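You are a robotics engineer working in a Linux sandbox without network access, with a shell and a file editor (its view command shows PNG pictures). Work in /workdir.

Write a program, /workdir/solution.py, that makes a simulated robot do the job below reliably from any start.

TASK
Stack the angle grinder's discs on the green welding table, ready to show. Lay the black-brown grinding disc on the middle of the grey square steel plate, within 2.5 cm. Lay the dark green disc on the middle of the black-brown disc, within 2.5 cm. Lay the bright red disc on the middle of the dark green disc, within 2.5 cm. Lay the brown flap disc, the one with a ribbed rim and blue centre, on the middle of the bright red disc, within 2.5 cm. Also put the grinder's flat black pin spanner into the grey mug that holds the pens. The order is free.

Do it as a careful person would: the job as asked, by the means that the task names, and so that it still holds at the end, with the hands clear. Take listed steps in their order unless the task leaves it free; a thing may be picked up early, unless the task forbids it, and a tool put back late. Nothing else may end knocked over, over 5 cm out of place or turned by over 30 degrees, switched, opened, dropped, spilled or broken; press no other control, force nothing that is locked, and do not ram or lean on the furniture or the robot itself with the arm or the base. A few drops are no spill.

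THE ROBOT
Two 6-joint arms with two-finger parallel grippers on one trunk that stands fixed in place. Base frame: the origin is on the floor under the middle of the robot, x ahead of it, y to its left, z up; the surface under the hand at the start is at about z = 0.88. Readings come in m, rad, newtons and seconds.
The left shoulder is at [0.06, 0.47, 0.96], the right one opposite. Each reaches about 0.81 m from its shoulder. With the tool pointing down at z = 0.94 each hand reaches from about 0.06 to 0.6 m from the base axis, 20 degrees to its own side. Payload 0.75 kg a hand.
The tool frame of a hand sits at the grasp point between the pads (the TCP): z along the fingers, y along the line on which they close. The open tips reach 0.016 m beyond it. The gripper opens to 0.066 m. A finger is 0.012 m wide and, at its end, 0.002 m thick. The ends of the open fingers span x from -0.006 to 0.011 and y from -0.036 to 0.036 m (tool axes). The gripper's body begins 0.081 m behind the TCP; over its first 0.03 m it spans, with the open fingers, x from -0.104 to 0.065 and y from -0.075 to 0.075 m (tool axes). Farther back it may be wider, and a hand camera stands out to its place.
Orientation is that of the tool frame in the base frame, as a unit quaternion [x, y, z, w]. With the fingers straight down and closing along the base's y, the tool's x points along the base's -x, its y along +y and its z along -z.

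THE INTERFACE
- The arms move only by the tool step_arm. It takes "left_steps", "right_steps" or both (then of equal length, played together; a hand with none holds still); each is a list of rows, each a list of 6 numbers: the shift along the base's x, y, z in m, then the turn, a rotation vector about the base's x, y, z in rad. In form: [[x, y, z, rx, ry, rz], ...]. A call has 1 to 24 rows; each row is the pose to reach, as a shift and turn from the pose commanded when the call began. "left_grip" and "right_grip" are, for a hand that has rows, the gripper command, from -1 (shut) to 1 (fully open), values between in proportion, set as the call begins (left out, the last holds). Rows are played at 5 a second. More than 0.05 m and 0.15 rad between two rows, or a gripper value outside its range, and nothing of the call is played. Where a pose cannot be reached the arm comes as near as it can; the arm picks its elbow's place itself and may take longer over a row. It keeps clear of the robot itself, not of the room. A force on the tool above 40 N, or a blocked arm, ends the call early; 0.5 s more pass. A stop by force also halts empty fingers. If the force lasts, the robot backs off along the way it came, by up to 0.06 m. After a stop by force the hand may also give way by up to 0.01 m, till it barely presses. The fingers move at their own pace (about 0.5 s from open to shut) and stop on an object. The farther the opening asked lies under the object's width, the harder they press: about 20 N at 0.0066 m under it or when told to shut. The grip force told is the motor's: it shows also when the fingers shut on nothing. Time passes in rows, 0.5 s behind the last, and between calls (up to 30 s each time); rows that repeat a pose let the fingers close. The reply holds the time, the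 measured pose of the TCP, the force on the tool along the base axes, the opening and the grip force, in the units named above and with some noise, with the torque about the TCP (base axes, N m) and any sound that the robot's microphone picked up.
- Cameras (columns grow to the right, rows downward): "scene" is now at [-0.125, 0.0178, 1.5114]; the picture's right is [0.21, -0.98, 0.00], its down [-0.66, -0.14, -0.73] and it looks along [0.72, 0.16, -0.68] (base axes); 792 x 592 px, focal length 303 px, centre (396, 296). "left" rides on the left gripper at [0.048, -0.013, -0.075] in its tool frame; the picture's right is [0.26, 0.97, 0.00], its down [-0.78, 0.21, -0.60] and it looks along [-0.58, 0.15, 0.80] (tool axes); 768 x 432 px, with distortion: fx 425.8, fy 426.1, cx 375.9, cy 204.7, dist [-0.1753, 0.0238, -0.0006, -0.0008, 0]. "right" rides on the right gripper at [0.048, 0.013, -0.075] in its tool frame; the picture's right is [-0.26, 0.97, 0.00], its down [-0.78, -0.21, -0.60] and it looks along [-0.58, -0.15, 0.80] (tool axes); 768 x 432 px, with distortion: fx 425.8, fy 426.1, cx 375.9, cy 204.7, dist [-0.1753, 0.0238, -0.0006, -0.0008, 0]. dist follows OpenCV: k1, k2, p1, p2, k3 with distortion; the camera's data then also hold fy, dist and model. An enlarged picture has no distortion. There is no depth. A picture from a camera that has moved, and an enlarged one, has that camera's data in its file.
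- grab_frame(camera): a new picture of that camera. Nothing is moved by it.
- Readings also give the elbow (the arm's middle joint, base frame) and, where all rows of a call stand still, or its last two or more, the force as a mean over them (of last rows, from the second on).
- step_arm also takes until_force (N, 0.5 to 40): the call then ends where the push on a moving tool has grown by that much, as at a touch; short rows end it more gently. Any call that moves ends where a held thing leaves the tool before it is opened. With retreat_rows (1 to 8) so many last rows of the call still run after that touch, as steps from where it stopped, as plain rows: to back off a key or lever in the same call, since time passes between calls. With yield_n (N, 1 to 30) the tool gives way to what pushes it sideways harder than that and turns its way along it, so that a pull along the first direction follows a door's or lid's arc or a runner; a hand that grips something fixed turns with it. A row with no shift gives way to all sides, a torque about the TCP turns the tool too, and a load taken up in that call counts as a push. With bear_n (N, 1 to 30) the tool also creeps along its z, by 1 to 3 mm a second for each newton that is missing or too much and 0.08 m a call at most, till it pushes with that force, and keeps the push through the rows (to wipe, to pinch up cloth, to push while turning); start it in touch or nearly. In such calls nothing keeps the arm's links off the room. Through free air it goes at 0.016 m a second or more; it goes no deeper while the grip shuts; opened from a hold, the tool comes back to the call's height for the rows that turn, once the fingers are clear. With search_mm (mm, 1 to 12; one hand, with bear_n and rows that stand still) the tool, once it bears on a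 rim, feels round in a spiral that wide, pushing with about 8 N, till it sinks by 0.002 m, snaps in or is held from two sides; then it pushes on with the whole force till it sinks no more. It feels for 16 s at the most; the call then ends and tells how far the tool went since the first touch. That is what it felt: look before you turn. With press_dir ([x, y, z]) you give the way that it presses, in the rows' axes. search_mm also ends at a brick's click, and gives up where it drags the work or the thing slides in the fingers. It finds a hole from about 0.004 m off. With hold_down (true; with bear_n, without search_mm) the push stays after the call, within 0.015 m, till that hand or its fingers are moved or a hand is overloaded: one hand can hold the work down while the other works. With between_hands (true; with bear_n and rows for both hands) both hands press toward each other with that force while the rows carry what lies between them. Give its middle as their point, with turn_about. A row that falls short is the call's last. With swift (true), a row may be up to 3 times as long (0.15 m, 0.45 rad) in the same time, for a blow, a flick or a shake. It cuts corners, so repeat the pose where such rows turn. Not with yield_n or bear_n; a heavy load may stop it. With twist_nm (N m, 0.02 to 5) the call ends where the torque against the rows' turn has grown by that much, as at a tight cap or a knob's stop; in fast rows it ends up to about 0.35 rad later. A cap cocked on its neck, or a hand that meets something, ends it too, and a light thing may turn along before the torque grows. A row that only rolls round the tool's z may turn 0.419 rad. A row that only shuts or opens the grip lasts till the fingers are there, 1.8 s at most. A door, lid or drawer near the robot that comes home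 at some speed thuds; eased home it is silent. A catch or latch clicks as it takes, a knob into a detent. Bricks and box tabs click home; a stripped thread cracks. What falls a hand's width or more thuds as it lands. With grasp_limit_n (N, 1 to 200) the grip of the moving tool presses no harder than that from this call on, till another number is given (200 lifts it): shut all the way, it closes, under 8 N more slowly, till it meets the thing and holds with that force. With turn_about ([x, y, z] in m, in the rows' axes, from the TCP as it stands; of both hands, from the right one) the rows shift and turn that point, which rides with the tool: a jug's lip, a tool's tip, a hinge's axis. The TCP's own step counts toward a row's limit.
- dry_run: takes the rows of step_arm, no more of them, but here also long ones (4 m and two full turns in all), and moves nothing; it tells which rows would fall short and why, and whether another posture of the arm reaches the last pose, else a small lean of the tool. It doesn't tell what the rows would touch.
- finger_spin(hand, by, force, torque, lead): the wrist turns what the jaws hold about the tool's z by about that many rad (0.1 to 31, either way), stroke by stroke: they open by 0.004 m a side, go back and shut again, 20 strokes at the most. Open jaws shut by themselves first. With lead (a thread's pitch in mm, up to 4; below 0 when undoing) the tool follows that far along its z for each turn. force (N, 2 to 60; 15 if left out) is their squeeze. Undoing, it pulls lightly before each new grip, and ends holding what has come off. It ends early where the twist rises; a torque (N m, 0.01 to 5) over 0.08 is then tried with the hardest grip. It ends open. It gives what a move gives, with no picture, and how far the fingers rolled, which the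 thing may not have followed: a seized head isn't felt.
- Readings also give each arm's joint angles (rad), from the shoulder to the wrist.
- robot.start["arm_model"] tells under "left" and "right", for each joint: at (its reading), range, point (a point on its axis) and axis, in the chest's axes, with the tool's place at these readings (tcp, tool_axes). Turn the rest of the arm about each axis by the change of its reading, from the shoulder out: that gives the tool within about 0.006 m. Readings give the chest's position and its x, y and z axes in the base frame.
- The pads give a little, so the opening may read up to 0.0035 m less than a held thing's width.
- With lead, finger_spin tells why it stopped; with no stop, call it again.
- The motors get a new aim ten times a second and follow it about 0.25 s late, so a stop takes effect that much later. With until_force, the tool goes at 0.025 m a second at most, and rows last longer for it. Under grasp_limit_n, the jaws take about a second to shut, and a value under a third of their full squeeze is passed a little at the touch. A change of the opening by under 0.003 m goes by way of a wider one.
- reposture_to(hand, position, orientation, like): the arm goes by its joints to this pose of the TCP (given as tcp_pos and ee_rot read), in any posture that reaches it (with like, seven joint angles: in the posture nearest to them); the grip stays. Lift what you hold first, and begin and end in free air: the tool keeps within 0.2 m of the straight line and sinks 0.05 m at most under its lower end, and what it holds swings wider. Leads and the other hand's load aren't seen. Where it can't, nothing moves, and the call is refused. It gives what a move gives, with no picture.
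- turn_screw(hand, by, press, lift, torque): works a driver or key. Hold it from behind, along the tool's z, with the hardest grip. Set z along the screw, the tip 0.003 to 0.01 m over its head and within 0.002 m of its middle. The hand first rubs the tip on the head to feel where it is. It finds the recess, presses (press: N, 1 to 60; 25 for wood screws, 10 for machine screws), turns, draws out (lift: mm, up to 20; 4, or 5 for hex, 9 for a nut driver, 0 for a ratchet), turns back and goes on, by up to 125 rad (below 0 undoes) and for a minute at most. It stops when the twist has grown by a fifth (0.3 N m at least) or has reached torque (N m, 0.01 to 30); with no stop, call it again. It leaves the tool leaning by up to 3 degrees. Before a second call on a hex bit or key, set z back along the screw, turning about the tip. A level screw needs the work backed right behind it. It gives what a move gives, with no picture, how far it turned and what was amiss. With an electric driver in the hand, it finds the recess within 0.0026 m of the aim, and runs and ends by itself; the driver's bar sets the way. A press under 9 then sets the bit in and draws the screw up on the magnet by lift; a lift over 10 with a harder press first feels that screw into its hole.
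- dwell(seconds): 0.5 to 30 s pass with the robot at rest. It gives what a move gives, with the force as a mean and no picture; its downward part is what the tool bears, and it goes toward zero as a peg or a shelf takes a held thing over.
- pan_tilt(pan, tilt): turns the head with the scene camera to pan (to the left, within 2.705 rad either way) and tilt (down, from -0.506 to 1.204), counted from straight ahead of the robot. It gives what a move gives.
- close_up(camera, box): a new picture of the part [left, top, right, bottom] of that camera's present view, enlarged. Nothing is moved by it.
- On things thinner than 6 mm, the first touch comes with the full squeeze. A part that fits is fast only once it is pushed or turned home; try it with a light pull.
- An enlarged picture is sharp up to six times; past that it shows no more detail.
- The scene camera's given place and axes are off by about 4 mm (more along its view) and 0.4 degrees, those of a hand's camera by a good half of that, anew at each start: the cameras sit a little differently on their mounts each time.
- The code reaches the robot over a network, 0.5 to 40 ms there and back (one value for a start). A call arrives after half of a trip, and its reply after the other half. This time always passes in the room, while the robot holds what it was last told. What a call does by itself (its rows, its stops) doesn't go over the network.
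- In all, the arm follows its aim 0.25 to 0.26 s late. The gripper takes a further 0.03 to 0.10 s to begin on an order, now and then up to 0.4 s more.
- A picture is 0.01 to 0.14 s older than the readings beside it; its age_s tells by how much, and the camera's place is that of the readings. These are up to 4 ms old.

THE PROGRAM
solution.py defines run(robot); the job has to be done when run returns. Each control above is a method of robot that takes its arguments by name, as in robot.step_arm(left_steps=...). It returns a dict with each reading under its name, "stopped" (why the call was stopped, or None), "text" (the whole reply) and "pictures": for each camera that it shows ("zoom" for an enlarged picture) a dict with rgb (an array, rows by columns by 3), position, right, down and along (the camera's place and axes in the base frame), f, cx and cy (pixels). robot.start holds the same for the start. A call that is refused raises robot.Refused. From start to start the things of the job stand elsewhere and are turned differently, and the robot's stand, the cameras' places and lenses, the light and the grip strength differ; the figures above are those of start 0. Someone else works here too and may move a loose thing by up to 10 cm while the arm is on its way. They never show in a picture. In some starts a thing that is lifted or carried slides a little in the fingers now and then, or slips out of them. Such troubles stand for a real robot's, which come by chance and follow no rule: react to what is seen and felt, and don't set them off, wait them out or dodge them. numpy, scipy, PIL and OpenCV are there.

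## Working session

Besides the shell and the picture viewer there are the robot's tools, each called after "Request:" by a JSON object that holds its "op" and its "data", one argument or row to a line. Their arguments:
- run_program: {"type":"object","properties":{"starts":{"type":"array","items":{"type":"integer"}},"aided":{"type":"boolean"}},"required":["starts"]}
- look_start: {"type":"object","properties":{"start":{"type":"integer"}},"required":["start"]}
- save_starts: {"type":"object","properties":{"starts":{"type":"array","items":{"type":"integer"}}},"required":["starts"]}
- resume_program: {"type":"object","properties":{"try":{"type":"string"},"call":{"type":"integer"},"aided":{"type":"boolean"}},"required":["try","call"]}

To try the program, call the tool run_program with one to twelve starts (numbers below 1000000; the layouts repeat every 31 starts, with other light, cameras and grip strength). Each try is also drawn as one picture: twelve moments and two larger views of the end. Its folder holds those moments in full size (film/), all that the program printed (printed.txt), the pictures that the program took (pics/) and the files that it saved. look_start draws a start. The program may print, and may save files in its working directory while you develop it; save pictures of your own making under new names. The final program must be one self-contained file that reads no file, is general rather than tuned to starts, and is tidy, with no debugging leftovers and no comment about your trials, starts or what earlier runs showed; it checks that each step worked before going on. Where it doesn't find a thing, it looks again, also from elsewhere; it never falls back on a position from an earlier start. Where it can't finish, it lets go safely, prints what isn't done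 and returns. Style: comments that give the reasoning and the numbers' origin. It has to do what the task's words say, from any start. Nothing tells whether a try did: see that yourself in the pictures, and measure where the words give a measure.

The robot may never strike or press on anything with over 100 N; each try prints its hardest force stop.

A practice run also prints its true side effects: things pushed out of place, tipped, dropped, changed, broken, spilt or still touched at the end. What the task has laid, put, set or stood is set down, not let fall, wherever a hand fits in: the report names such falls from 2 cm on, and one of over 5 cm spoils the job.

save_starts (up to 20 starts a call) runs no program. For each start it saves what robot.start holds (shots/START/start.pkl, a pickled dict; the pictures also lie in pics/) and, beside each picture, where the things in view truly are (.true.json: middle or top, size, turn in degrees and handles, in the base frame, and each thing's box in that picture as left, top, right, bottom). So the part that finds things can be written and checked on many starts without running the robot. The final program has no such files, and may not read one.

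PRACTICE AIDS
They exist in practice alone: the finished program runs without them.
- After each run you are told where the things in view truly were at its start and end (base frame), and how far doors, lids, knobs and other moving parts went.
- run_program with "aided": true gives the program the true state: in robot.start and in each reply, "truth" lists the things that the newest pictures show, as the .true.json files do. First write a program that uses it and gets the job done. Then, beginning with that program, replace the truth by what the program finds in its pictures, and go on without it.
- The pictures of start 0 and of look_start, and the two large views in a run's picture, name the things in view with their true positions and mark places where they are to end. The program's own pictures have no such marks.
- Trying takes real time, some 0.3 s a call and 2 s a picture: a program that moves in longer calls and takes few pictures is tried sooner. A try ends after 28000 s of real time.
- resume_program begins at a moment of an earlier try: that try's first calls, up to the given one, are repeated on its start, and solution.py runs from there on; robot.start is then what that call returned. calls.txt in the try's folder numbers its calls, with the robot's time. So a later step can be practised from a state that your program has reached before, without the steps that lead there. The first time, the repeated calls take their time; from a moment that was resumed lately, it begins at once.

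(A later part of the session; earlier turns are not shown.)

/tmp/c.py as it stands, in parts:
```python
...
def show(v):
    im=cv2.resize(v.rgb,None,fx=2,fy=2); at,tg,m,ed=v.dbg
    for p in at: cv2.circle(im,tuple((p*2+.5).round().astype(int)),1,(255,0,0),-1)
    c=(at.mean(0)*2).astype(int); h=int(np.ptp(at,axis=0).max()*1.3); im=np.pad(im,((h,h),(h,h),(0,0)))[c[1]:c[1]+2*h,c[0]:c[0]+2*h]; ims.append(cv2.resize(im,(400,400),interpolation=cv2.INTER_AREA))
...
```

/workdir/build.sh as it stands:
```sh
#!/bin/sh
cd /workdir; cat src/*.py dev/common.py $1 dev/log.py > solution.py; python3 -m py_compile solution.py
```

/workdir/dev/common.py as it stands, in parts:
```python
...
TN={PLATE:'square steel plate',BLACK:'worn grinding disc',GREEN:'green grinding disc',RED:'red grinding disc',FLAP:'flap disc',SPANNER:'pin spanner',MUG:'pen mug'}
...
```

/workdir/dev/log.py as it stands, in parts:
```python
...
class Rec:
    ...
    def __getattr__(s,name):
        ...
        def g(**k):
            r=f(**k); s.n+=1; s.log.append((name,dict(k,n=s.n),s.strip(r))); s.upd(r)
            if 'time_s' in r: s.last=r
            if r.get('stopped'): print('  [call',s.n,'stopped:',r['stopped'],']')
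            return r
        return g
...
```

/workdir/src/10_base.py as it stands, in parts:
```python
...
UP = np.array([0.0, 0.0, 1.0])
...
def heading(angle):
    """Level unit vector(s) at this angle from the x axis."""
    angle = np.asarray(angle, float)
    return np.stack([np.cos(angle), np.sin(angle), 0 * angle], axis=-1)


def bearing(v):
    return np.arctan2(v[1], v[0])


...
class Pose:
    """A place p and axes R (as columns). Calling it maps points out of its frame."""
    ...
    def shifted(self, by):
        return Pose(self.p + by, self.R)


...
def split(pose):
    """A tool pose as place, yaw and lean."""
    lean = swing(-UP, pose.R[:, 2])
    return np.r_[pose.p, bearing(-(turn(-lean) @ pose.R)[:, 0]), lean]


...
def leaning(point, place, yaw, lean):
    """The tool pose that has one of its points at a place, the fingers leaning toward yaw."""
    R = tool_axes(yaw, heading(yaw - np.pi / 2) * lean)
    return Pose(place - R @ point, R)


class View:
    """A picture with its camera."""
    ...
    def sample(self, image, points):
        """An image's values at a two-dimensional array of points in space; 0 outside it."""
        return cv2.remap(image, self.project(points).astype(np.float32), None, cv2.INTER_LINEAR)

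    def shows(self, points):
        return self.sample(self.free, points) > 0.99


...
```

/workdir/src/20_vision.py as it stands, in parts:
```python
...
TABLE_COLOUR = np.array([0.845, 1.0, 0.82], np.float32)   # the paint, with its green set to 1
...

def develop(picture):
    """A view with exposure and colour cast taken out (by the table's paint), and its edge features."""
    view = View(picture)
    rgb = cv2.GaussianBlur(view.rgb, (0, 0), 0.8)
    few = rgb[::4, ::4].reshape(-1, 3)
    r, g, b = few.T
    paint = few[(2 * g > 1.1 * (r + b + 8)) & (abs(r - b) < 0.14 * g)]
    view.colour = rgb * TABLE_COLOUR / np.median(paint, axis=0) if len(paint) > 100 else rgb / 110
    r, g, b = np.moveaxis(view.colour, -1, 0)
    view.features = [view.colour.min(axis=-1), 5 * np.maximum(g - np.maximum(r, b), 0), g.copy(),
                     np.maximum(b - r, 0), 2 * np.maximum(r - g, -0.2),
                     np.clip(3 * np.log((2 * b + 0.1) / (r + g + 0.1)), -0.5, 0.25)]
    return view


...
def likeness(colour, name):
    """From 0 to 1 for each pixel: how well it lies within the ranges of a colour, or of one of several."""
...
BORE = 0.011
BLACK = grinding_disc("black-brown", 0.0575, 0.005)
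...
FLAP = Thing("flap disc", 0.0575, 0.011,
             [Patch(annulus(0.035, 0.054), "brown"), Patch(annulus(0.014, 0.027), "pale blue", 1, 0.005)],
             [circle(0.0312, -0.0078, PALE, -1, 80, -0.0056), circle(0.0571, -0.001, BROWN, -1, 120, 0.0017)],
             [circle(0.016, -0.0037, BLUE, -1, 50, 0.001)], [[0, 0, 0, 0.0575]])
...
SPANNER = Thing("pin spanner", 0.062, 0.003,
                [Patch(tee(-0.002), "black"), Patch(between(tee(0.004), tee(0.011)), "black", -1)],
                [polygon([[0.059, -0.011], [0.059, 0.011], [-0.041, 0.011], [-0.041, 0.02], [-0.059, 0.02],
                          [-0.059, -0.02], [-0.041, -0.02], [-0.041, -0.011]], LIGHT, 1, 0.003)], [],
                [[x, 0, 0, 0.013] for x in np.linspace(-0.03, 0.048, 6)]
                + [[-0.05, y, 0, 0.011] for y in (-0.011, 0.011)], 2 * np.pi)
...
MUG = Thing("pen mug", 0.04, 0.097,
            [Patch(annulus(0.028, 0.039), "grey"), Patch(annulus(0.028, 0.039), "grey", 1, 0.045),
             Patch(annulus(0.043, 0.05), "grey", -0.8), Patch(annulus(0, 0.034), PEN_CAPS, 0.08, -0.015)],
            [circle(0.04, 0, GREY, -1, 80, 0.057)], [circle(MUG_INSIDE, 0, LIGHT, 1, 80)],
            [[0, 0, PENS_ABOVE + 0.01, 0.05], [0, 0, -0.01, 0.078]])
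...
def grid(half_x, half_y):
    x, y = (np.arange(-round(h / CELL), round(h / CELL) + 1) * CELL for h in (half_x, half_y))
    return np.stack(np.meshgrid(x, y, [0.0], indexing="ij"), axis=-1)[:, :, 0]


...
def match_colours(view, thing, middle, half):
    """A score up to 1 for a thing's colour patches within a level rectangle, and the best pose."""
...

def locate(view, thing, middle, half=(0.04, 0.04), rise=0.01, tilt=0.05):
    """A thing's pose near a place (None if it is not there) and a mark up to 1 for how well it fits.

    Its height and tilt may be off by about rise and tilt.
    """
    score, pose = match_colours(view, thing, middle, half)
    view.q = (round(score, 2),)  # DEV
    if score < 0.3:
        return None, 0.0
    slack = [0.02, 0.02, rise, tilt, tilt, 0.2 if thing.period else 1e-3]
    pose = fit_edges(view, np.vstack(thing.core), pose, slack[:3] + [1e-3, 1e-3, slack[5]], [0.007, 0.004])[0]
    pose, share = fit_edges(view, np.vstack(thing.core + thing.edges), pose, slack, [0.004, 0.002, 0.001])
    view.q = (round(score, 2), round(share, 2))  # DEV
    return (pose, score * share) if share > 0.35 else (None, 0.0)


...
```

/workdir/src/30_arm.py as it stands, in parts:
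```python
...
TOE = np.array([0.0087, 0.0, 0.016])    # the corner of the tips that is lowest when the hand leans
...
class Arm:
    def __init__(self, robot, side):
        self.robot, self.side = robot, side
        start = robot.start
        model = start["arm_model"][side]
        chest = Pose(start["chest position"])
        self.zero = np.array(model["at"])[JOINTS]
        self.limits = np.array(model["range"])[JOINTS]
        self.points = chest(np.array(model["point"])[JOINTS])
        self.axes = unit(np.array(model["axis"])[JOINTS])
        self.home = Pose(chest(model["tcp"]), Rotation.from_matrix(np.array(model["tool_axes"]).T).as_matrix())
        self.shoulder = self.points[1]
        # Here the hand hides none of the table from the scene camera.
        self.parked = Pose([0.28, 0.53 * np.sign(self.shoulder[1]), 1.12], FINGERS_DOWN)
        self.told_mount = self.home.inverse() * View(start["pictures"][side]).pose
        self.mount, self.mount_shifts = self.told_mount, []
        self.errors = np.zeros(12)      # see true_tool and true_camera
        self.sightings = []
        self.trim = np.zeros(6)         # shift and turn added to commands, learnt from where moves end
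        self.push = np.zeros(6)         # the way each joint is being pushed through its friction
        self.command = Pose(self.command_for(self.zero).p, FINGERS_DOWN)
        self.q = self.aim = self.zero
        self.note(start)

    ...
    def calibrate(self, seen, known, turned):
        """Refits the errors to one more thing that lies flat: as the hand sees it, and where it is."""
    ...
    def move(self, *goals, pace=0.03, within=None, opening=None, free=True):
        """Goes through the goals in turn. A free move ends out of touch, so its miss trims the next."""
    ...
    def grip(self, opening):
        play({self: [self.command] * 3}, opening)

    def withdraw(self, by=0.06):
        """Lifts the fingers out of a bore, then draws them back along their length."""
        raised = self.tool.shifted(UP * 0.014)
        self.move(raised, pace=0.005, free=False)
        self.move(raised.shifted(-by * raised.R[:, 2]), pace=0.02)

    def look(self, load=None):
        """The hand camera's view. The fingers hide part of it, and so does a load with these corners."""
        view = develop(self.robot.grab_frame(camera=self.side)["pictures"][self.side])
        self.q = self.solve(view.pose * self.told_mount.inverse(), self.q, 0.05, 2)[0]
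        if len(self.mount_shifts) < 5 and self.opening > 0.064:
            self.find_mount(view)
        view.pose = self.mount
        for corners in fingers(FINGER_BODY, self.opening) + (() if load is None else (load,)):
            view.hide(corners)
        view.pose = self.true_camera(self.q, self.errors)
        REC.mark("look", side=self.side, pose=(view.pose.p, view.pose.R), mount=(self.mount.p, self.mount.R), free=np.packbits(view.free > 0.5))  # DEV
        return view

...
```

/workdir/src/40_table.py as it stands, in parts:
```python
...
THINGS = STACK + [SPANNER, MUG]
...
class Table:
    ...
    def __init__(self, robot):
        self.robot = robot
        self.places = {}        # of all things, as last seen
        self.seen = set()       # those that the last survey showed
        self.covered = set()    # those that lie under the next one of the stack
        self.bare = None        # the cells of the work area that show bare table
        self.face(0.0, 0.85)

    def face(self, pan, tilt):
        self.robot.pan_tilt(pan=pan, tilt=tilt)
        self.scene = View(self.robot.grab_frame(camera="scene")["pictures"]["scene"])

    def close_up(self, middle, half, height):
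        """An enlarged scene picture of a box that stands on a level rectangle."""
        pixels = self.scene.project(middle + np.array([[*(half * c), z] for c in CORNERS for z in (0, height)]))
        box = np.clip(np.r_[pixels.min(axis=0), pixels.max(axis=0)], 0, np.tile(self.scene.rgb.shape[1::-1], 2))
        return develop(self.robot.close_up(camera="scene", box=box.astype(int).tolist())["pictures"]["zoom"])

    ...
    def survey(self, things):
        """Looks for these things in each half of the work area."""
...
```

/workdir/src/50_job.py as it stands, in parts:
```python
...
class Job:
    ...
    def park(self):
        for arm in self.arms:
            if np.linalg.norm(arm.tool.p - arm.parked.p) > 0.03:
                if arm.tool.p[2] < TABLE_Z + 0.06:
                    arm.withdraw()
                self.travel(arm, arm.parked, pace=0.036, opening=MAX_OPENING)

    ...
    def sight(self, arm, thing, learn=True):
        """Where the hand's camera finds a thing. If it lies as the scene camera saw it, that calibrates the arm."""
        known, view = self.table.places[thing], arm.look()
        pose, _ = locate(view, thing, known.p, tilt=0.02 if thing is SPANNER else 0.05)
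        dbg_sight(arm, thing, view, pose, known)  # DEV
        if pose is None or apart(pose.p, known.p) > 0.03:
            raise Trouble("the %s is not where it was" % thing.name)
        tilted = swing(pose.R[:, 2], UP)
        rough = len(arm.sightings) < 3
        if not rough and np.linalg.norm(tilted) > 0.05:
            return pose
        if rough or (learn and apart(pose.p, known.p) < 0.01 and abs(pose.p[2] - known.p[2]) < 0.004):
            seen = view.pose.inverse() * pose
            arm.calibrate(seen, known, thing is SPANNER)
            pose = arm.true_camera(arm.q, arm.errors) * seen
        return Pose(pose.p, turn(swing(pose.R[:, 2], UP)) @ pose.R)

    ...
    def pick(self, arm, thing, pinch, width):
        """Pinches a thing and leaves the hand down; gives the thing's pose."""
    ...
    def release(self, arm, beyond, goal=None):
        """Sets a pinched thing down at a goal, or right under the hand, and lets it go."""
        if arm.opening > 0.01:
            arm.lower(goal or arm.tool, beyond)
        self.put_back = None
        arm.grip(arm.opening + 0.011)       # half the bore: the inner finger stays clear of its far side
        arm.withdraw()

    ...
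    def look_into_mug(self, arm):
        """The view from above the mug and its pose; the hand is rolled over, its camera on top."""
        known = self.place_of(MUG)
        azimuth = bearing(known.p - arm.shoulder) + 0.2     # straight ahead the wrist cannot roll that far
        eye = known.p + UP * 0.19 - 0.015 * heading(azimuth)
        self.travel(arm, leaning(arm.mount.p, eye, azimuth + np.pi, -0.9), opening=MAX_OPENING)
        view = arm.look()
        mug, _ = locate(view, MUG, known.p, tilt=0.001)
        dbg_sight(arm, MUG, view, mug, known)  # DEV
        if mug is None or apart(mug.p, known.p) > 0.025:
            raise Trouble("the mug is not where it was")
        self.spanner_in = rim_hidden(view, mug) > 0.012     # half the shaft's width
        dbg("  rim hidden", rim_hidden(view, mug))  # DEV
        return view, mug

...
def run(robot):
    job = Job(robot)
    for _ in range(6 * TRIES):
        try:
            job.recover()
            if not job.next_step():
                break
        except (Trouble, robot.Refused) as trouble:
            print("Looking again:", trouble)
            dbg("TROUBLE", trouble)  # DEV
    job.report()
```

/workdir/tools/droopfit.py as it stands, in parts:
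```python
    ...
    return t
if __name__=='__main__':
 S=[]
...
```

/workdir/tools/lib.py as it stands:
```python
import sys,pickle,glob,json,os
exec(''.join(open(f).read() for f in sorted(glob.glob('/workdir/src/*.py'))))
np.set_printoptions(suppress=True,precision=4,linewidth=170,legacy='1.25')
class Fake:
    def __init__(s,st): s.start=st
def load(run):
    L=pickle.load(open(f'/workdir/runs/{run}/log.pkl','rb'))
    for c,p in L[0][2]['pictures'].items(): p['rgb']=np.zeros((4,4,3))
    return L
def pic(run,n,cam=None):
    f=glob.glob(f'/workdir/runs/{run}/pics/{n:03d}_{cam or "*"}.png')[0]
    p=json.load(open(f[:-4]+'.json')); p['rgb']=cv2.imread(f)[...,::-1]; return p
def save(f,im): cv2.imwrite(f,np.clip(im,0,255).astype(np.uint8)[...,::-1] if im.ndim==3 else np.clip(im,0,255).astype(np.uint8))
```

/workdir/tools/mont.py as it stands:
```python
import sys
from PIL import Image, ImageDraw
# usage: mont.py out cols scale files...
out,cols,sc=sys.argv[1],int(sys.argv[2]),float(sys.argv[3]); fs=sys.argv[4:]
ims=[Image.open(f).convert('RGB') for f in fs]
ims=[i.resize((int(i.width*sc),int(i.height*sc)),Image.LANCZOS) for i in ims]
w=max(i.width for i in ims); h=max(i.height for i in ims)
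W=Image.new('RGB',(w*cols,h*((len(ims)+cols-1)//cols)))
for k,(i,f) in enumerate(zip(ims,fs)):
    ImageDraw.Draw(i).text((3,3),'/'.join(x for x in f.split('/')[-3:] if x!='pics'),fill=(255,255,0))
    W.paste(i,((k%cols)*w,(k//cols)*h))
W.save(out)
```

```bash
cd /workdir && sed -n '1,14p;490,512p' runs/010_start0/calls.txt | cut -c1-150; ls runs/010_start0/pics/*.png | tail -32 | xargs -n1 basename | tr '\n' ' '; cat runs/010_start0/pics/010_left.json
```

```text
1 1.2 s pan_tilt
2 1.2 s grab_frame
3 4.4 s step_arm
4 7.1 s step_arm
5 7.1 s close_up
6 9.7 s close_up
7 14.8 s step_arm
8 14.8 s grab_frame
9 17.6 s step_arm
10 17.7 s grab_frame
11 20.3 s step_arm
12 20.3 s grab_frame
13 24.4 s step_arm
14 27.5 s step_arm
490 750.6 s close_up
491 752.9 s close_up
492 755.0 s close_up
493 759.7 s step_arm
494 759.7 s grab_frame
495 764.3 s step_arm
496 764.3 s close_up
497 766.3 s close_up
498 768.5 s close_up
499 774.0 s step_arm
500 774.7 s step_arm
501 774.7 s grab_frame
502 780.1 s step_arm
503 780.1 s close_up
504 782.3 s close_up
505 784.5 s close_up
506 790.1 s step_arm
507 790.9 s step_arm
508 790.9 s grab_frame
509 796.3 s step_arm
510 797.0 s step_arm
511 797.0 s close_up
512 799.3 s close_up
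560_right.png 563_zoom.png 564_zoom.png 565_zoom.png 568_right.png 571_zoom.png 572_zoom.png 573_zoom.png 576_right.png 579_zoom.png 580_zoom.png 581_zoom.png 583_right.png 586_zoom.png 587_zoom.png 588_zoom.png 591_right.png 594_zoom.png 595_zoom.png 596_zoom.png 599_right.png 602_zoom.png 603_zoom.png 604_zoom.png 607_right.png 610_zoom.png 611_zoom.png 612_zoom.png 615_right.png 618_zoom.png 619_zoom.png 620_zoom.png {"position": [0.3357, 0.4402, 1.0497], "right": [0.7202, 0.6937, -0.0095], "down": [0.5624, -0.5757, 0.5935], "along": [0.4062, -0.4328, -0.8048], "f": 425.8, "cx": 375.9, "cy": 204.7, "fy": 426.1, "dist": [-0.1753, 0.0238, -0.0006, -0.0008, 0], "model": "radial", "age_s": 0.05}
```

```bash
cd /workdir && cat >> tools/lib.py <<'EOF'
def picmap(run):
    """call number -> picture file"""
    L=load(run); fs=[f for f in sorted(glob.glob(f'/workdir/runs/{run}/pics/*.png'),key=lambda f:int(os.path.basename(f).split('_')[0])) if not os.path.basename(f).startswith('000')]
    ns=[k['n'] for n,k,r in L if n in('grab_frame','close_up')]
    return dict(zip(ns,fs))
def look(run,n,L=None):
    L=L or load(run); f=picmap(run)[n]
    p=[list(r['pictures'].values())[0] for nm,k,r in L if k.get('n')==n and nm in('grab_frame','close_up')][0]
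    p=dict(p,rgb=cv2.imread(f)[...,::-1]); v=develop(p)
    for nm,k,r in L:
        if nm=='mark:look' and k['n']==n:
            v.pose=Pose(*k['pose']); v.mount=Pose(*k['mount']); v.free=np.unpackbits(k['free']).reshape(v.free.shape).astype(np.float32)
    return v
EOF
cat > tools/show.py <<'EOF'
# usage: show.py out cols scale run:n,n,n run:n
import subprocess
exec(open('/workdir/tools/lib.py').read())
fs=[]
for a in sys.argv[4:]:
    run,ns=a.split(':'); m=picmap(run); fs+=[m[int(n)] for n in ns.split(',')]
subprocess.run(['python3','/workdir/tools/mont.py',*sys.argv[1:4],*fs])
EOF
grep "see.*flap\|see.*mug" runs/010_start16/dbg.txt | head -12; python3 tools/show.py pics/a1.png 2 0.9 010_start0:288,494,296,501
```

```text
[10]   see left flap disc (0.94, 0.87) [2.7 0.6 0.1] [-1.   0.9]
[380]   see left flap disc (0.16,)
[386]   see left flap disc (0.16,)
[392]   see left flap disc (0.15,)
[398]   see left flap disc (0.15,)
[404]   see left flap disc (0.15,)
[410]   see left flap disc (0.16,)
[416]   see left flap disc (0.17,)
[422]   see left flap disc (0.15,)
[428]   see left flap disc (0.16,)
[434]   see right pen mug (0.22,)
[440]   see right pen mug (0.22,)
```

View /workdir/pics/a1.png

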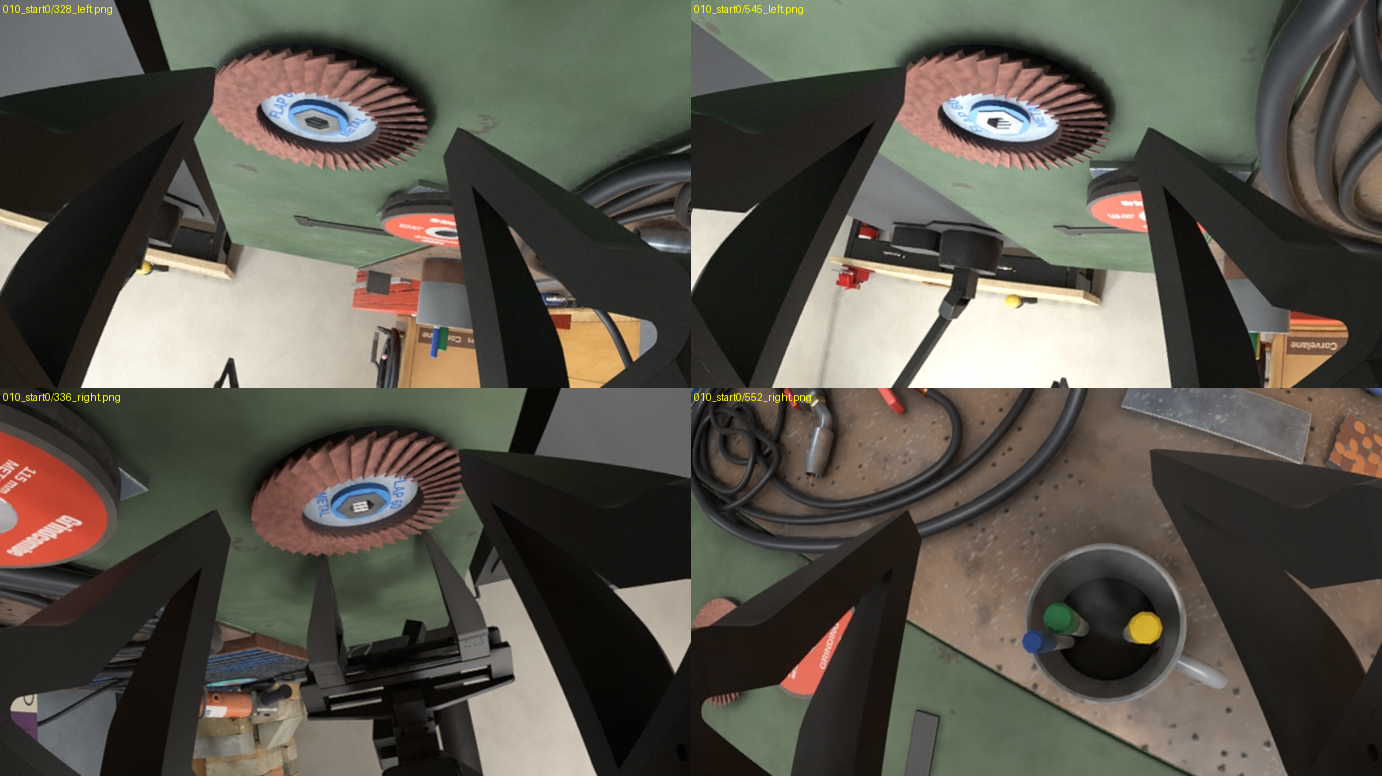

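```bash
cd /workdir && cat > tools/patch.py <<'EOF'
exec(open('/workdir/tools/lib.py').read())
def patches(v,t,mid):
    s,p=match_colours(v,t,np.array(mid),(.04,.04)); out=[]
    pts=grid(.07,.07)
    for pa in t.patches:
        P=p(pts)-UP*pa.depth; m=pa.region(pts[...,0],pts[...,1])&v.shows(P)
        c=v.sample(v.colour,P)[m]; l=likeness(c,pa.colour).mean()
        r,g,b=(c+.03).T
        out.append(f'{l:.2f} rg{np.percentile(np.log(r/g),[10,50,90]).round(2)} bg{np.percentile(np.log(b/g),[10,50,90]).round(2)} L{np.percentile(g,[10,50,90]).round(2)}')
    print(round(s,2),p.p.round(3)); [print('    ',o) for o in out]
if __name__=='__main__':
  for run,n,t,mid in [('010_start0',288,FLAP,(.315,.101,.891)),('010_start0',494,FLAP,(.361,.106,.891)),('010_start0',296,FLAP,(.315,.101,.891)),('010_start16',380,FLAP,(.438,.237,.891)),('010_start0',501,MUG,(.567,-.232,.977)),('010_start16',434,MUG,(.567,-.232,.977))]:
    patches(look(run,n),t,mid)
EOF
python3 tools/patch.py; grep places runs/010_start16/dbg.txt | tail -1
```

```text
0.59 [0.315 0.099 0.891]
     0.79 rg[0.24 0.31 0.33] bg[-0.09 -0.07 -0.05] L[0.42 1.08 1.25]
     0.75 rg[-0.39 -0.09 -0.04] bg[0.07 0.1  0.32] L[0.92 1.6  1.82]
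0.19 [0.359 0.106 0.891]
     0.66 rg[0.21 0.28 0.32] bg[-0.12 -0.1  -0.08] L[0.34 0.97 1.15]
     0.29 rg[-0.29 -0.1  -0.04] bg[-0.01  0.04  0.2 ] L[0.7  1.56 1.77]
0.75 [0.313 0.101 0.891]
     0.89 rg[0.27 0.34 0.37] bg[-0.08 -0.07 -0.04] L[0.65 1.06 1.22]
     0.86 rg[-0.45 -0.11 -0.04] bg[0.09 0.14 0.38] L[1.18 1.81 2.09]
0.15 [0.428 0.239 0.891]
     0.70 rg[0.21 0.29 0.32] bg[-0.12 -0.11 -0.08] L[0.42 0.88 1.02]
     0.21 rg[-0.24 -0.09 -0.08] bg[0.01 0.04 0.15] L[0.63 1.48 1.62]
0.23 [ 0.565 -0.24   0.977]
     0.47 rg[-0.06 -0.02  0.06] bg[-0.1  -0.03  0.01] L[0.42 0.66 1.17]
     0.48 rg[-0.13 -0.02  0.02] bg[-0.2  -0.03  0.01] L[0.24 0.45 0.73]
     0.10 rg[-0.03  0.08  0.11] bg[-0.14 -0.1  -0.02] L[0.66 1.   1.3 ]
     0.10 rg[-0.05 -0.01  0.07] bg[-0.38 -0.04  0.01] L[0.17 0.45 1.08]
0.18 [ 0.603 -0.182  0.977]
     0.48 rg[-0.06 -0.03  0.04] bg[-0.09 -0.02  0.01] L[0.43 0.62 1.18]
     0.41 rg[-0.23 -0.04  0.  ] bg[-0.42 -0.03  0.01] L[0.29 0.45 0.78]
     0.06 rg[-0.04  0.07  0.1 ] bg[-0.16 -0.11 -0.06] L[0.61 0.98 1.29]
     0.11 rg[-0.07 -0.03  0.03] bg[-0.41 -0.04  0.01] L[0.19 0.45 1.01]
[486]   places stee*(480,9,6) blac*(475,14,11) dark*(472,13,16) red (468,15,22) flap(429,235,11) pin (421,-81,3) pen (605,-176,97)
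```

```bash
cd /workdir && cat > /tmp/a.py <<'EOF'
exec(open('/workdir/tools/lib.py').read())
for run in ['010_start0','010_start16']:
  m=picmap(run)
  for cam in('left','right'):
    print(run,cam); last=None
    for n,f in m.items():
      if cam not in f: continue
      rgb=cv2.imread(f)[...,::-1].astype(float); few=rgb[::4,::4].reshape(-1,3); r,g,b=few.T
      p=few[(2*g>1.1*(r+b+8))&(abs(r-b)<.14*g)]; md=np.median(p,0)
      if last is None or abs(md-last).max()>4: print('  ',n,len(p),md,(md/md[1]).round(3),'mean',few.mean(0).round(0))
      last=md
EOF
python3 /tmp/a.py
```

```text
010_start0 left
   8 7721 [112. 134. 108.] [0.836 1.    0.806] mean [84. 90. 80.]
   10 7692 [ 99.  117.5  95. ] [0.843 1.    0.809] mean [88. 91. 81.]
   12 4292 [132. 154. 125.] [0.857 1.    0.812] mean [103. 106.  96.]
   24 7453 [ 87. 105.  84.] [0.829 1.    0.8  ] mean [68. 74. 66.]
   27 4587 [ 93. 112.  89.] [0.83  1.    0.795] mean [73. 75. 70.]
   46 4654 [103. 123.  99.] [0.837 1.    0.805] mean [82. 84. 79.]
   62 7701 [ 93. 113.  90.] [0.823 1.    0.796] mean [73. 80. 71.]
   65 5595 [ 84. 100.  81.] [0.84 1.   0.81] mean [75. 77. 71.]
   81 7798 [103. 123.  99.] [0.837 1.    0.805] mean [81. 88. 78.]
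   84 4650 [ 95. 114.  91.] [0.833 1.    0.798] mean [74. 77. 72.]
   103 5653 [ 84. 100.  81.] [0.84 1.   0.81] mean [75. 77. 70.]
   288 5899 [101. 119.  97.] [0.849 1.    0.815] mean [100. 100.  88.]
   317 5882 [115. 136. 111.] [0.846 1.    0.816] mean [114. 114. 101.]
   346 5788 [112. 131. 109.] [0.855 1.    0.832] mean [107. 107.  96.]
   376 5542 [117. 137. 114.] [0.854 1.    0.832] mean [108. 108.  97.]
   404 5575 [111. 131. 109.] [0.847 1.    0.832] mean [103. 103.  92.]
   466 5234 [107. 126. 105.] [0.849 1.    0.833] mean [98. 97. 87.]
   494 5080 [122. 141. 119.] [0.865 1.    0.844] mean [107. 107.  96.]
010_start0 right
   15 6512 [ 87. 100.  78.] [0.87 1.   0.78] mean [84. 72. 60.]
   19 3372 [ 98. 112.  89.] [0.875 1.    0.795] mean [75. 73. 67.]
   127 5913 [84. 95. 75.] [0.884 1.    0.789] mean [62. 65. 57.]
   149 5923 [80. 91. 71.] [0.879 1.    0.78 ] mean [59. 62. 54.]
   152 3854 [85. 97. 76.] [0.876 1.    0.784] mean [60. 62. 55.]
   173 4014 [81. 93. 73.] [0.871 1.    0.785] mean [59. 61. 54.]
   214 3855 [80. 91. 71.] [0.879 1.    0.78 ] mean [57. 59. 53.]
   231 6311 [86. 98. 77.] [0.878 1.    0.786] mean [64. 66. 57.]
   260 7143 [ 89. 101.  80.] [0.881 1.    0.792] mean [84. 72. 59.]
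   296 3891 [74. 84. 66.] [0.881 1.    0.786] mean [73. 67. 59.]
   325 3476 [78. 89. 70.] [0.876 1.    0.787] mean [77. 69. 61.]
   412 4032 [66. 75. 59.] [0.88  1.    0.787] mean [65. 59. 53.]
   446 3725 [71. 81. 64.] [0.877 1.    0.79 ] mean [70. 62. 56.]
   474 3700 [76. 87. 69.] [0.874 1.    0.793] mean [74. 66. 59.]
   501 2477 [ 97. 109.  88.] [0.89  1.    0.807] mean [80. 73. 64.]
   508 2446 [ 92. 103.  83.] [0.893 1.    0.806] mean [75. 68. 60.]
   523 2472 [ 90. 102.  82.] [0.882 1.    0.804] mean [74. 68. 60.]
   538 2379 [ 96. 108.  87.] [0.889 1.    0.806] mean [79. 72. 63.]
   545 2461 [88. 99. 80.] [0.889 1.    0.808] mean [72. 66. 58.]
   561 2494 [ 97. 110.  89.] [0.882 1.    0.809] mean [80. 73. 65.]
010_start16 left
   8 8107 [103. 122.  98.] [0.844 1.    0.803] mean [82. 87. 77.]
   10 5971 [ 96. 114.  92.] [0.842 1.    0.807] mean [81. 80. 73.]
   12 7961 [117. 137. 113.] [0.854 1.    0.825] mean [89. 98. 87.]
   24 9084 [104. 123.  99.] [0.846 1.    0.805] mean [83. 89. 78.]
   46 5210 [113. 135. 109.] [0.837 1.    0.807] mean [89. 92. 84.]
   62 8755 [106. 126. 101.] [0.841 1.    0.802] mean [85. 91. 80.]
   108 6317 [100. 117.  95.] [0.855 1.    0.812] mean [79. 84. 75.]
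   112 4247 [114. 132. 109.] [0.864 1.    0.826] mean [90. 91. 81.]
   150 5962 [107. 125. 101.] [0.856 1.    0.808] mean [85. 89. 81.]
   173 4228 [118. 136. 112.] [0.868 1.    0.824] mean [95. 96. 85.]
   193 3978 [112. 130. 106.] [0.862 1.    0.815] mean [89. 91. 82.]
   214 4031 [ 96. 113.  91.] [0.85  1.    0.805] mean [93. 93. 85.]
   231 5646 [120. 140. 114.] [0.857 1.    0.814] mean [94. 98. 90.]
   251 5472 [113. 133. 108.] [0.85  1.    0.812] mean [87. 91. 83.]
   271 5440 [107. 126. 102.] [0.849 1.    0.81 ] mean [82. 86. 79.]
   274 4255 [114. 132. 109.] [0.864 1.    0.826] mean [93. 94. 84.]
   392 4388 [125. 143. 122.] [0.874 1.    0.853] mean [98. 96. 87.]
   404 4231 [119. 136. 116.] [0.875 1.    0.853] mean [93. 91. 82.]
   416 4058 [111. 127. 108.] [0.874 1.    0.85 ] mean [87. 84. 77.]
   422 4353 [124. 142. 121.] [0.873 1.    0.852] mean [98. 95. 86.]
   428 4387 [117. 134. 114.] [0.873 1.    0.851] mean [91. 89. 80.]
010_start16 right
   15 7386 [113. 138. 115.] [0.819 1.    0.833] mean [111. 102.  90.]
   17 5669 [ 94. 114.  96.] [0.825 1.    0.842] mean [73. 81. 76.]
   19 3282 [ 87. 105.  89.] [0.829 1.    0.848] mean [85. 89. 87.]
   298 5835 [ 96. 117.  97.] [0.821 1.    0.829] mean [100.  86.  76.]
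   301 4663 [ 85. 105.  85.] [0.81 1.   0.81] mean [99. 85. 75.]
   319 6023 [ 94. 115.  95.] [0.817 1.    0.826] mean [97. 84. 73.]
   322 4837 [ 84. 103.  84.] [0.816 1.    0.816] mean [96. 83. 73.]
   339 6291 [ 98. 119.  99.] [0.824 1.    0.832] mean [100.  87.  77.]
   342 5044 [ 88. 108.  88.] [0.815 1.    0.815] mean [100.  86.  76.]
   359 6517 [103. 126. 104.] [0.817 1.    0.825] mean [105.  92.  81.]
   362 5061 [ 88. 108.  88.] [0.815 1.    0.815] mean [100.  89.  80.]
   434 2574 [111. 133. 115.] [0.835 1.    0.865] mean [88. 87. 81.]
   446 2654 [116. 139. 120.] [0.835 1.    0.863] mean [91. 90. 85.]
   476 2619 [106. 127. 109.] [0.835 1.    0.858] mean [83. 82. 77.]
```

```bash
cd /workdir && python3 - <<'EOF'
import re
p='src/20_vision.py'; s=open(p).read()
old=s[s.index('def develop(picture):'):s.index('    r, g, b = np.moveaxis(view.colour, -1, 0)\n    view.features')]
new='''def develop(picture, paints):
    """A view with exposure and colour cast taken out by the table's paint, and its edge features.

    Sheen tints the paint in some views, so the cast is the median over the camera's list of paints.
    """
    view = View(picture)
    rgb = cv2.GaussianBlur(view.rgb, (0, 0), 0.8)
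    few = rgb[::4, ::4].reshape(-1, 3)
    r, g, b = few.T
    paint = few[(2 * g > 1.1 * (r + b + 8)) & (abs(r - b) < 0.14 * g)]
    if len(paint) > 100:
        paints.append(np.median(paint, axis=0))
    known = np.array(paints or [110 * TABLE_COLOUR])
    view.colour = rgb * TABLE_COLOUR / (np.median(known / known[:, 1:2], axis=0) * known[-1, 1])
'''
s=s.replace(old,new)
s=s.replace('''def locate(view, thing, middle, half=(0.04, 0.04), rise=0.01, tilt=0.05):''','''def locate(view, thing, middle, half=(0.04, 0.04), rise=0.01, tilt=0.05, least=0.3):''')
s=s.replace('''    Its height and tilt may be off by about rise and tilt.
''','''    Its height and tilt may be off by about rise and tilt; its colours must score least or more.
''')
s=s.replace('if score < 0.3:','if score < least:')
open(p,'w').write(s)
p='src/30_arm.py'; s=open(p).read()
s=s.replace('["pictures"][self.side])\n        self.q','["pictures"][self.side], self.paints)\n        self.q')
s=s.replace('self.mount, self.mount_shifts = self.told_mount, []','self.mount, self.mount_shifts, self.paints = self.told_mount, [], []')
open(p,'w').write(s)
p='src/40_table.py'; s=open(p).read()
s=s.replace('''        return develop(self.robot.close_up(camera="scene", box=box.astype(int).tolist())["pictures"]["zoom"])''','''        reply = self.robot.close_up(camera="scene", box=box.astype(int).tolist())
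        return develop(reply["pictures"]["zoom"], self.paints)''')
s=s.replace('''        self.face(0.0, 0.85)''','''        self.paints = []
        self.face(0.0, 0.85)''')
open(p,'w').write(s)
p='src/50_job.py'; s=open(p).read()
s=s.replace('tilt=0.02 if thing is SPANNER else 0.05)','tilt=0.02 if thing is SPANNER else 0.05, least=0.15)')
s=s.replace('locate(view, MUG, known.p, tilt=0.001)','locate(view, MUG, known.p, tilt=0.001, least=0.1)')
s=s.replace('''            print("Looking again:", trouble)
''','''            0 and print("Looking again:", trouble)
''')
open(p,'w').write(s)
p='tools/lib.py'; s=open(p).read()
s=s.replace("v=develop(p)\n","""paints=[]; cam=f.split('_')[-1]
    for m,g in list((m,g) for m,g in picmap(run).items() if m<n and g.endswith(cam))[:5]: develop(dict(p,rgb=cv2.imread(g)[...,::-1]),paints)
    v=develop(p,paints)\n""")
open(p,'w').write(s)
p='dev/log.py'; s=open(p).read()
s=s.replace("""            if r.get('stopped'): print('  [call',s.n,'stopped:',r['stopped'],']')\n""","")
open(p,'w').write(s)
EOF
python3 tools/patch.py
cat > dev/exp_pinch.py <<'EOF'
def run(robot):
    job=Job(robot); job.park(); job.table.survey(THINGS)
    arm=job.arms[0]; job.calibrate(arm); t=BLACK
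    k=0
    for lean,off in [(0,.005),(.2,.005),(.3,.005),(.38,.005),(.45,.005),(.38,.003),(.45,.003),(.52,.002),(.45,.001),(.3,.003)]:
      for side in (-1,1):
        place=job.table.places[t]; place=job.table.places[t]=Pose(place.p)
        yaw=bearing(place.p-arm.shoulder); width=t.radius-BORE
        mid=heading(yaw+side*np.pi/2)*(t.radius+BORE)/2
        pinch=leaning(TOE,mid-off*np.cos(lean)*heading(yaw)-UP*t.height,yaw,lean)
        res=[]
        try:
            p=job.pick(arm,t,pinch,width); res.append(arm.opening); g=arm.tool
            arm.move(g.shifted(UP*.018),pace=.008,free=False)
            arm.move(g.shifted([0,.04,.018]),g.shifted([0,0,.03]),g.shifted([0,0,.016]),g.shifted([0,0,.03]),g.shifted([0,0,.016]),pace=.045,free=False)
            robot.dwell(seconds=3)
            robot.grab_frame(camera='left'); tr=robot.truth[TN[t]]; res+=[arm.opening,tr['tilt'],tr['foot_top_z']]
            job.release(arm,.004,g)
        except Trouble as e:
            res.append(str(e)[:70]); job.put_back=None; arm.grip(.06); arm.withdraw()
        robot.grab_frame(camera='left'); tr=robot.truth[TN[t]]; job.table.places[t]=Pose(np.r_[tr['centre'][:2],.885])
        print(lean,off,side,*res)
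EOF
./build.sh dev/exp_pinch.py
```

```text
0.62 [0.315 0.099 0.891]
     0.79 rg[0.24 0.31 0.34] bg[-0.08 -0.07 -0.05] L[0.42 1.08 1.25]
     0.78 rg[-0.38 -0.09 -0.04] bg[0.07 0.1  0.32] L[0.92 1.6  1.82]
0.42 [0.359 0.106 0.891]
     0.73 rg[0.23 0.31 0.34] bg[-0.08 -0.07 -0.04] L[0.34 0.97 1.15]
     0.59 rg[-0.27 -0.08 -0.02] bg[0.03 0.08 0.24] L[0.7  1.56 1.77]
0.75 [0.313 0.101 0.891]
     0.89 rg[0.27 0.34 0.37] bg[-0.08 -0.06 -0.04] L[0.65 1.06 1.22]
     0.85 rg[-0.45 -0.11 -0.04] bg[0.09 0.14 0.39] L[1.18 1.81 2.09]
0.52 [0.43  0.239 0.891]
     0.82 rg[0.25 0.32 0.35] bg[-0.07 -0.06 -0.04] L[0.41 0.87 1.02]
     0.64 rg[-0.2  -0.06 -0.05] bg[0.05 0.08 0.19] L[0.9  1.5  1.62]
0.41 [ 0.565 -0.238  0.977]
     0.66 rg[-0.04 -0.01  0.06] bg[-0.06  0.01  0.05] L[0.42 0.62 1.14]
     0.62 rg[-0.15 -0.01  0.03] bg[-0.37 -0.    0.04] L[0.23 0.44 0.7 ]
     0.10 rg[0.02 0.1  0.13] bg[-0.11 -0.07 -0.02] L[0.66 0.99 1.3 ]
     0.10 rg[-0.04 -0.    0.07] bg[-0.36 -0.    0.04] L[0.17 0.45 1.02]
0.32 [ 0.603 -0.182  0.977]
     0.66 rg[-0.05 -0.02  0.06] bg[-0.06  0.    0.03] L[0.43 0.62 1.18]
     0.59 rg[-0.22 -0.02  0.01] bg[-0.39 -0.01  0.04] L[0.29 0.45 0.78]
     0.10 rg[-0.03  0.09  0.12] bg[-0.13 -0.09 -0.03] L[0.61 0.98 1.29]
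     0.10 rg[-0.05 -0.02  0.04] bg[-0.38 -0.01  0.03] L[0.19 0.45 1.01]
```

Request:
{"op": "run_program", "data": {
  "starts": [0,16],
  "aided": true
}}

```text
start 0: the program ran to its end; ended at 496 s after 439 calls; force stops 0; side effects: none; picture: runs/011_start0/film.png
truly, at the start (base frame, m): worn grinding disc middle [0.375, 0.391, 0.882], turned 13.0 degrees; square steel plate middle [0.444, -0.003, 0.883], turned -90.0 degrees; green grinding disc middle [0.32, -0.05, 0.882], turned -90.0 degrees; red grinding disc middle [0.369, -0.281, 0.883], turned -18.0 degrees; flap disc middle [0.311, 0.108, 0.885], turned 80.0 degrees; pin spanner middle [0.381, -0.13, 0.881], turned -90.0 degrees; pen mug middle [0.565, -0.243, 0.931], turned -90.0 degrees; blue paint pen middle [0.544, -0.205, 0.955], turned -85.0 degrees; green paint pen middle [0.557, -0.209, 0.95], turned -85.0 degrees; yellow paint pen middle [0.569, -0.243, 0.95], turned -85.0 degrees; gun hose middle [0.631, 0.084, 0.928]; earth lead middle [0.607, 0.123, 0.892]
truly, at the end (base frame, m): worn grinding disc middle [0.384, 0.388, 0.882], turned 6.0 degrees; square steel plate middle [0.444, -0.003, 0.883], turned -90.0 degrees; green grinding disc middle [0.32, -0.05, 0.882], turned -90.0 degrees; red grinding disc middle [0.369, -0.281, 0.883], turned -18.0 degrees; flap disc middle [0.311, 0.108, 0.885], turned 80.0 degrees; pin spanner middle [0.381, -0.13, 0.881], turned -90.0 degrees; pen mug middle [0.565, -0.243, 0.931], turned -90.0 degrees; welder cord middle [0.622, 0.302, 0.905]; gun trigger middle [0.637, 0.173, 0.898], slid to -0.0 (shut 0.0, open 0.005); welding gun middle [0.639, 0.165, 0.898], turned -114.0 degrees; earth lead middle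 [0.607, 0.123, 0.892]; welder plug middle [0.739, 0.301, 0.896], turned -139.0 degrees; gun hose middle [0.631, 0.084, 0.928]; yellow paint pen middle [0.569, -0.243, 0.95], turned -85.0 degrees; grinder plug middle [0.584, 0.819, 0.911], turned 148.0 degrees; blue paint pen middle [0.544, -0.205, 0.955], turned -85.0 degrees
truly, parts that move: gun trigger slides from 0 (shut) to 5 (open) mm: -0 at the start, -0 to -0 on the way, -0 at the end; earth clamp lever turns from 0 (shut) to 22 (open) degrees: -0 at the start, -0 to -0 on the way, -0 at the end; fan speed dial turns from 0 (shut) to 270 (open) degrees: 0 at the start, 0 to 0 on the way, 0 at the end
0 0.005 -1 0.0486 0.0486 0 [0.894, 0.899]
0 0.005 1 0.049 0.049 0 [0.892, 0.898]
0.2 0.005 -1 0.0486 0.0486 0 [0.895, 0.9]
0.2 0.005 1 0.049 0.049 0 [0.894, 0.9]
0.3 0.005 -1 0.049 0.049 0 [0.893, 0.899]
0.3 0.005 1 0.0486 0.0486 0 [0.894, 0.899]
0.38 0.005 -1 0.0486 0.0486 0 [0.894, 0.899]
0.38 0.005 1 0.0486 0.0486 0 [0.894, 0.9]
0.45 0.005 -1 0.0483 a move was stopped: stopped in row 4 (left hand): the held thing left 
0.45 0.005 1 0.0483 a move was stopped: stopped in row 4 (left hand): the held thing left 
0.38 0.003 -1 0.0471 a move was stopped: stopped in row 4 (left hand): the held thing left 
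0.38 0.003 1 0.0486 0.0486 0 [0.895, 0.9]
0.45 0.003 -1 0.0479 a move was stopped: stopped in row 4 (left hand): the held thing left 
0.45 0.003 1 0.0479 a move was stopped: stopped in row 4 (left hand): the held thing left 
0.52 0.002 -1 0.0471 a move was stopped: stopped in row 4 (left hand): the held thing left 
0.52 0.002 1 0.0475 a move was stopped: stopped in row 4 (left hand): the held thing left 
0.45 0.001 -1 0.0475 a move was stopped: stopped in row 4 (left hand): the held thing left 
0.45 0.001 1 0.0475 a move was stopped: stopped in row 4 (left hand): the held thing left 
0.3 0.003 -1 0.0486 0.0486 0 [0.893, 0.899]
0.3 0.003 1 0.0486 0.0486 0 [0.895, 0.901]

start 16: the program ran to its end; ended at 539 s after 470 calls; force stops 0; side effects: none; picture: runs/011_start16/film.png
truly, at the start (base frame, m): worn grinding disc middle [0.338, 0.425, 0.882], turned -110.0 degrees; square steel plate middle [0.489, 0.011, 0.883], turned -170.0 degrees; green grinding disc middle [0.349, 0.064, 0.882], turned -94.0 degrees; red grinding disc middle [0.453, -0.304, 0.883], turned 101.0 degrees; flap disc middle [0.438, 0.237, 0.885], turned -19.0 degrees; pin spanner middle [0.431, -0.08, 0.881], turned -90.0 degrees; pen mug middle [0.615, -0.193, 0.931], turned -90.0 degrees; blue paint pen middle [0.594, -0.155, 0.955], turned -85.0 degrees; green paint pen middle [0.607, -0.159, 0.95], turned -85.0 degrees; yellow paint pen middle [0.619, -0.192, 0.95], turned -85.0 degrees
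truly, at the end (base frame, m): worn grinding disc middle [0.372, 0.469, 0.882], turned -111.0 degrees; square steel plate middle [0.489, 0.011, 0.883], turned -170.0 degrees; green grinding disc middle [0.349, 0.064, 0.882], turned -94.0 degrees; red grinding disc middle [0.453, -0.304, 0.883], turned 101.0 degrees; flap disc middle [0.438, 0.237, 0.885], turned -19.0 degrees; pin spanner middle [0.431, -0.08, 0.881], turned -90.0 degrees; pen mug middle [0.615, -0.193, 0.931], turned -90.0 degrees; welder cord middle [0.672, 0.352, 0.905]; gun trigger middle [0.687, 0.223, 0.898], slid to -0.0 (shut 0.0, open 0.005)
truly, parts that move: gun trigger slides from 0 (shut) to 5 (open) mm: -0 at the start, -0 to -0 on the way, -0 at the end; earth clamp lever turns from 0 (shut) to 22 (open) degrees: -0 at the start, -0 to -0 on the way, -0 at the end; fan speed dial turns from 0 (shut) to 270 (open) degrees: 0 at the start, 0 to 0 on the way, 0 at the end
0 0.005 -1 0.0482 a move was stopped: stopped in row 6 (left hand): the held thing left 
0 0.005 1 0.0482 0.0482 0 [0.894, 0.9]
0.2 0.005 -1 0.0482 0.0482 0 [0.894, 0.899]
0.2 0.005 1 0.0482 0.0482 0 [0.894, 0.899]
0.3 0.005 -1 0.0482 0.0482 0 [0.893, 0.899]
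0.3 0.005 1 0.0482 0.0482 0 [0.894, 0.9]
0.38 0.005 -1 0.0482 0.0482 2 [0.892, 0.901]
0.38 0.005 1 0.0479 a move was stopped: stopped in row 4 (left hand): the held thing left 
0.45 0.005 -1 0.0475 a move was stopped: stopped in row 4 (left hand): the held thing left 
0.45 0.005 1 0.0469 0.0469 0 [0.894, 0.9]
0.38 0.003 -1 0.0472 0.0469 1 [0.894, 0.901]
0.38 0.003 1 0.0469 0.0469 0 [0.894, 0.9]
0.45 0.003 -1 0.0465 a move was stopped: stopped in row 4 (left hand): the held thing left 
0.45 0.003 1 0.0465 0.0465 1 [0.893, 0.9]
0.52 0.002 -1 0.0469 0.0469 0 [0.894, 0.899]
0.52 0.002 1 0.0465 0.0465 0 [0.893, 0.898]
0.45 0.001 -1 0.0465 0.0465 0 [0.894, 0.899]
0.45 0.001 1 0.0465 0.0465 0 [0.894, 0.9]
0.3 0.003 -1 0.0475 0.0469 5 [0.887, 0.906]
0.3 0.003 1 0.0472 0.0472 0 [0.894, 0.899]
```

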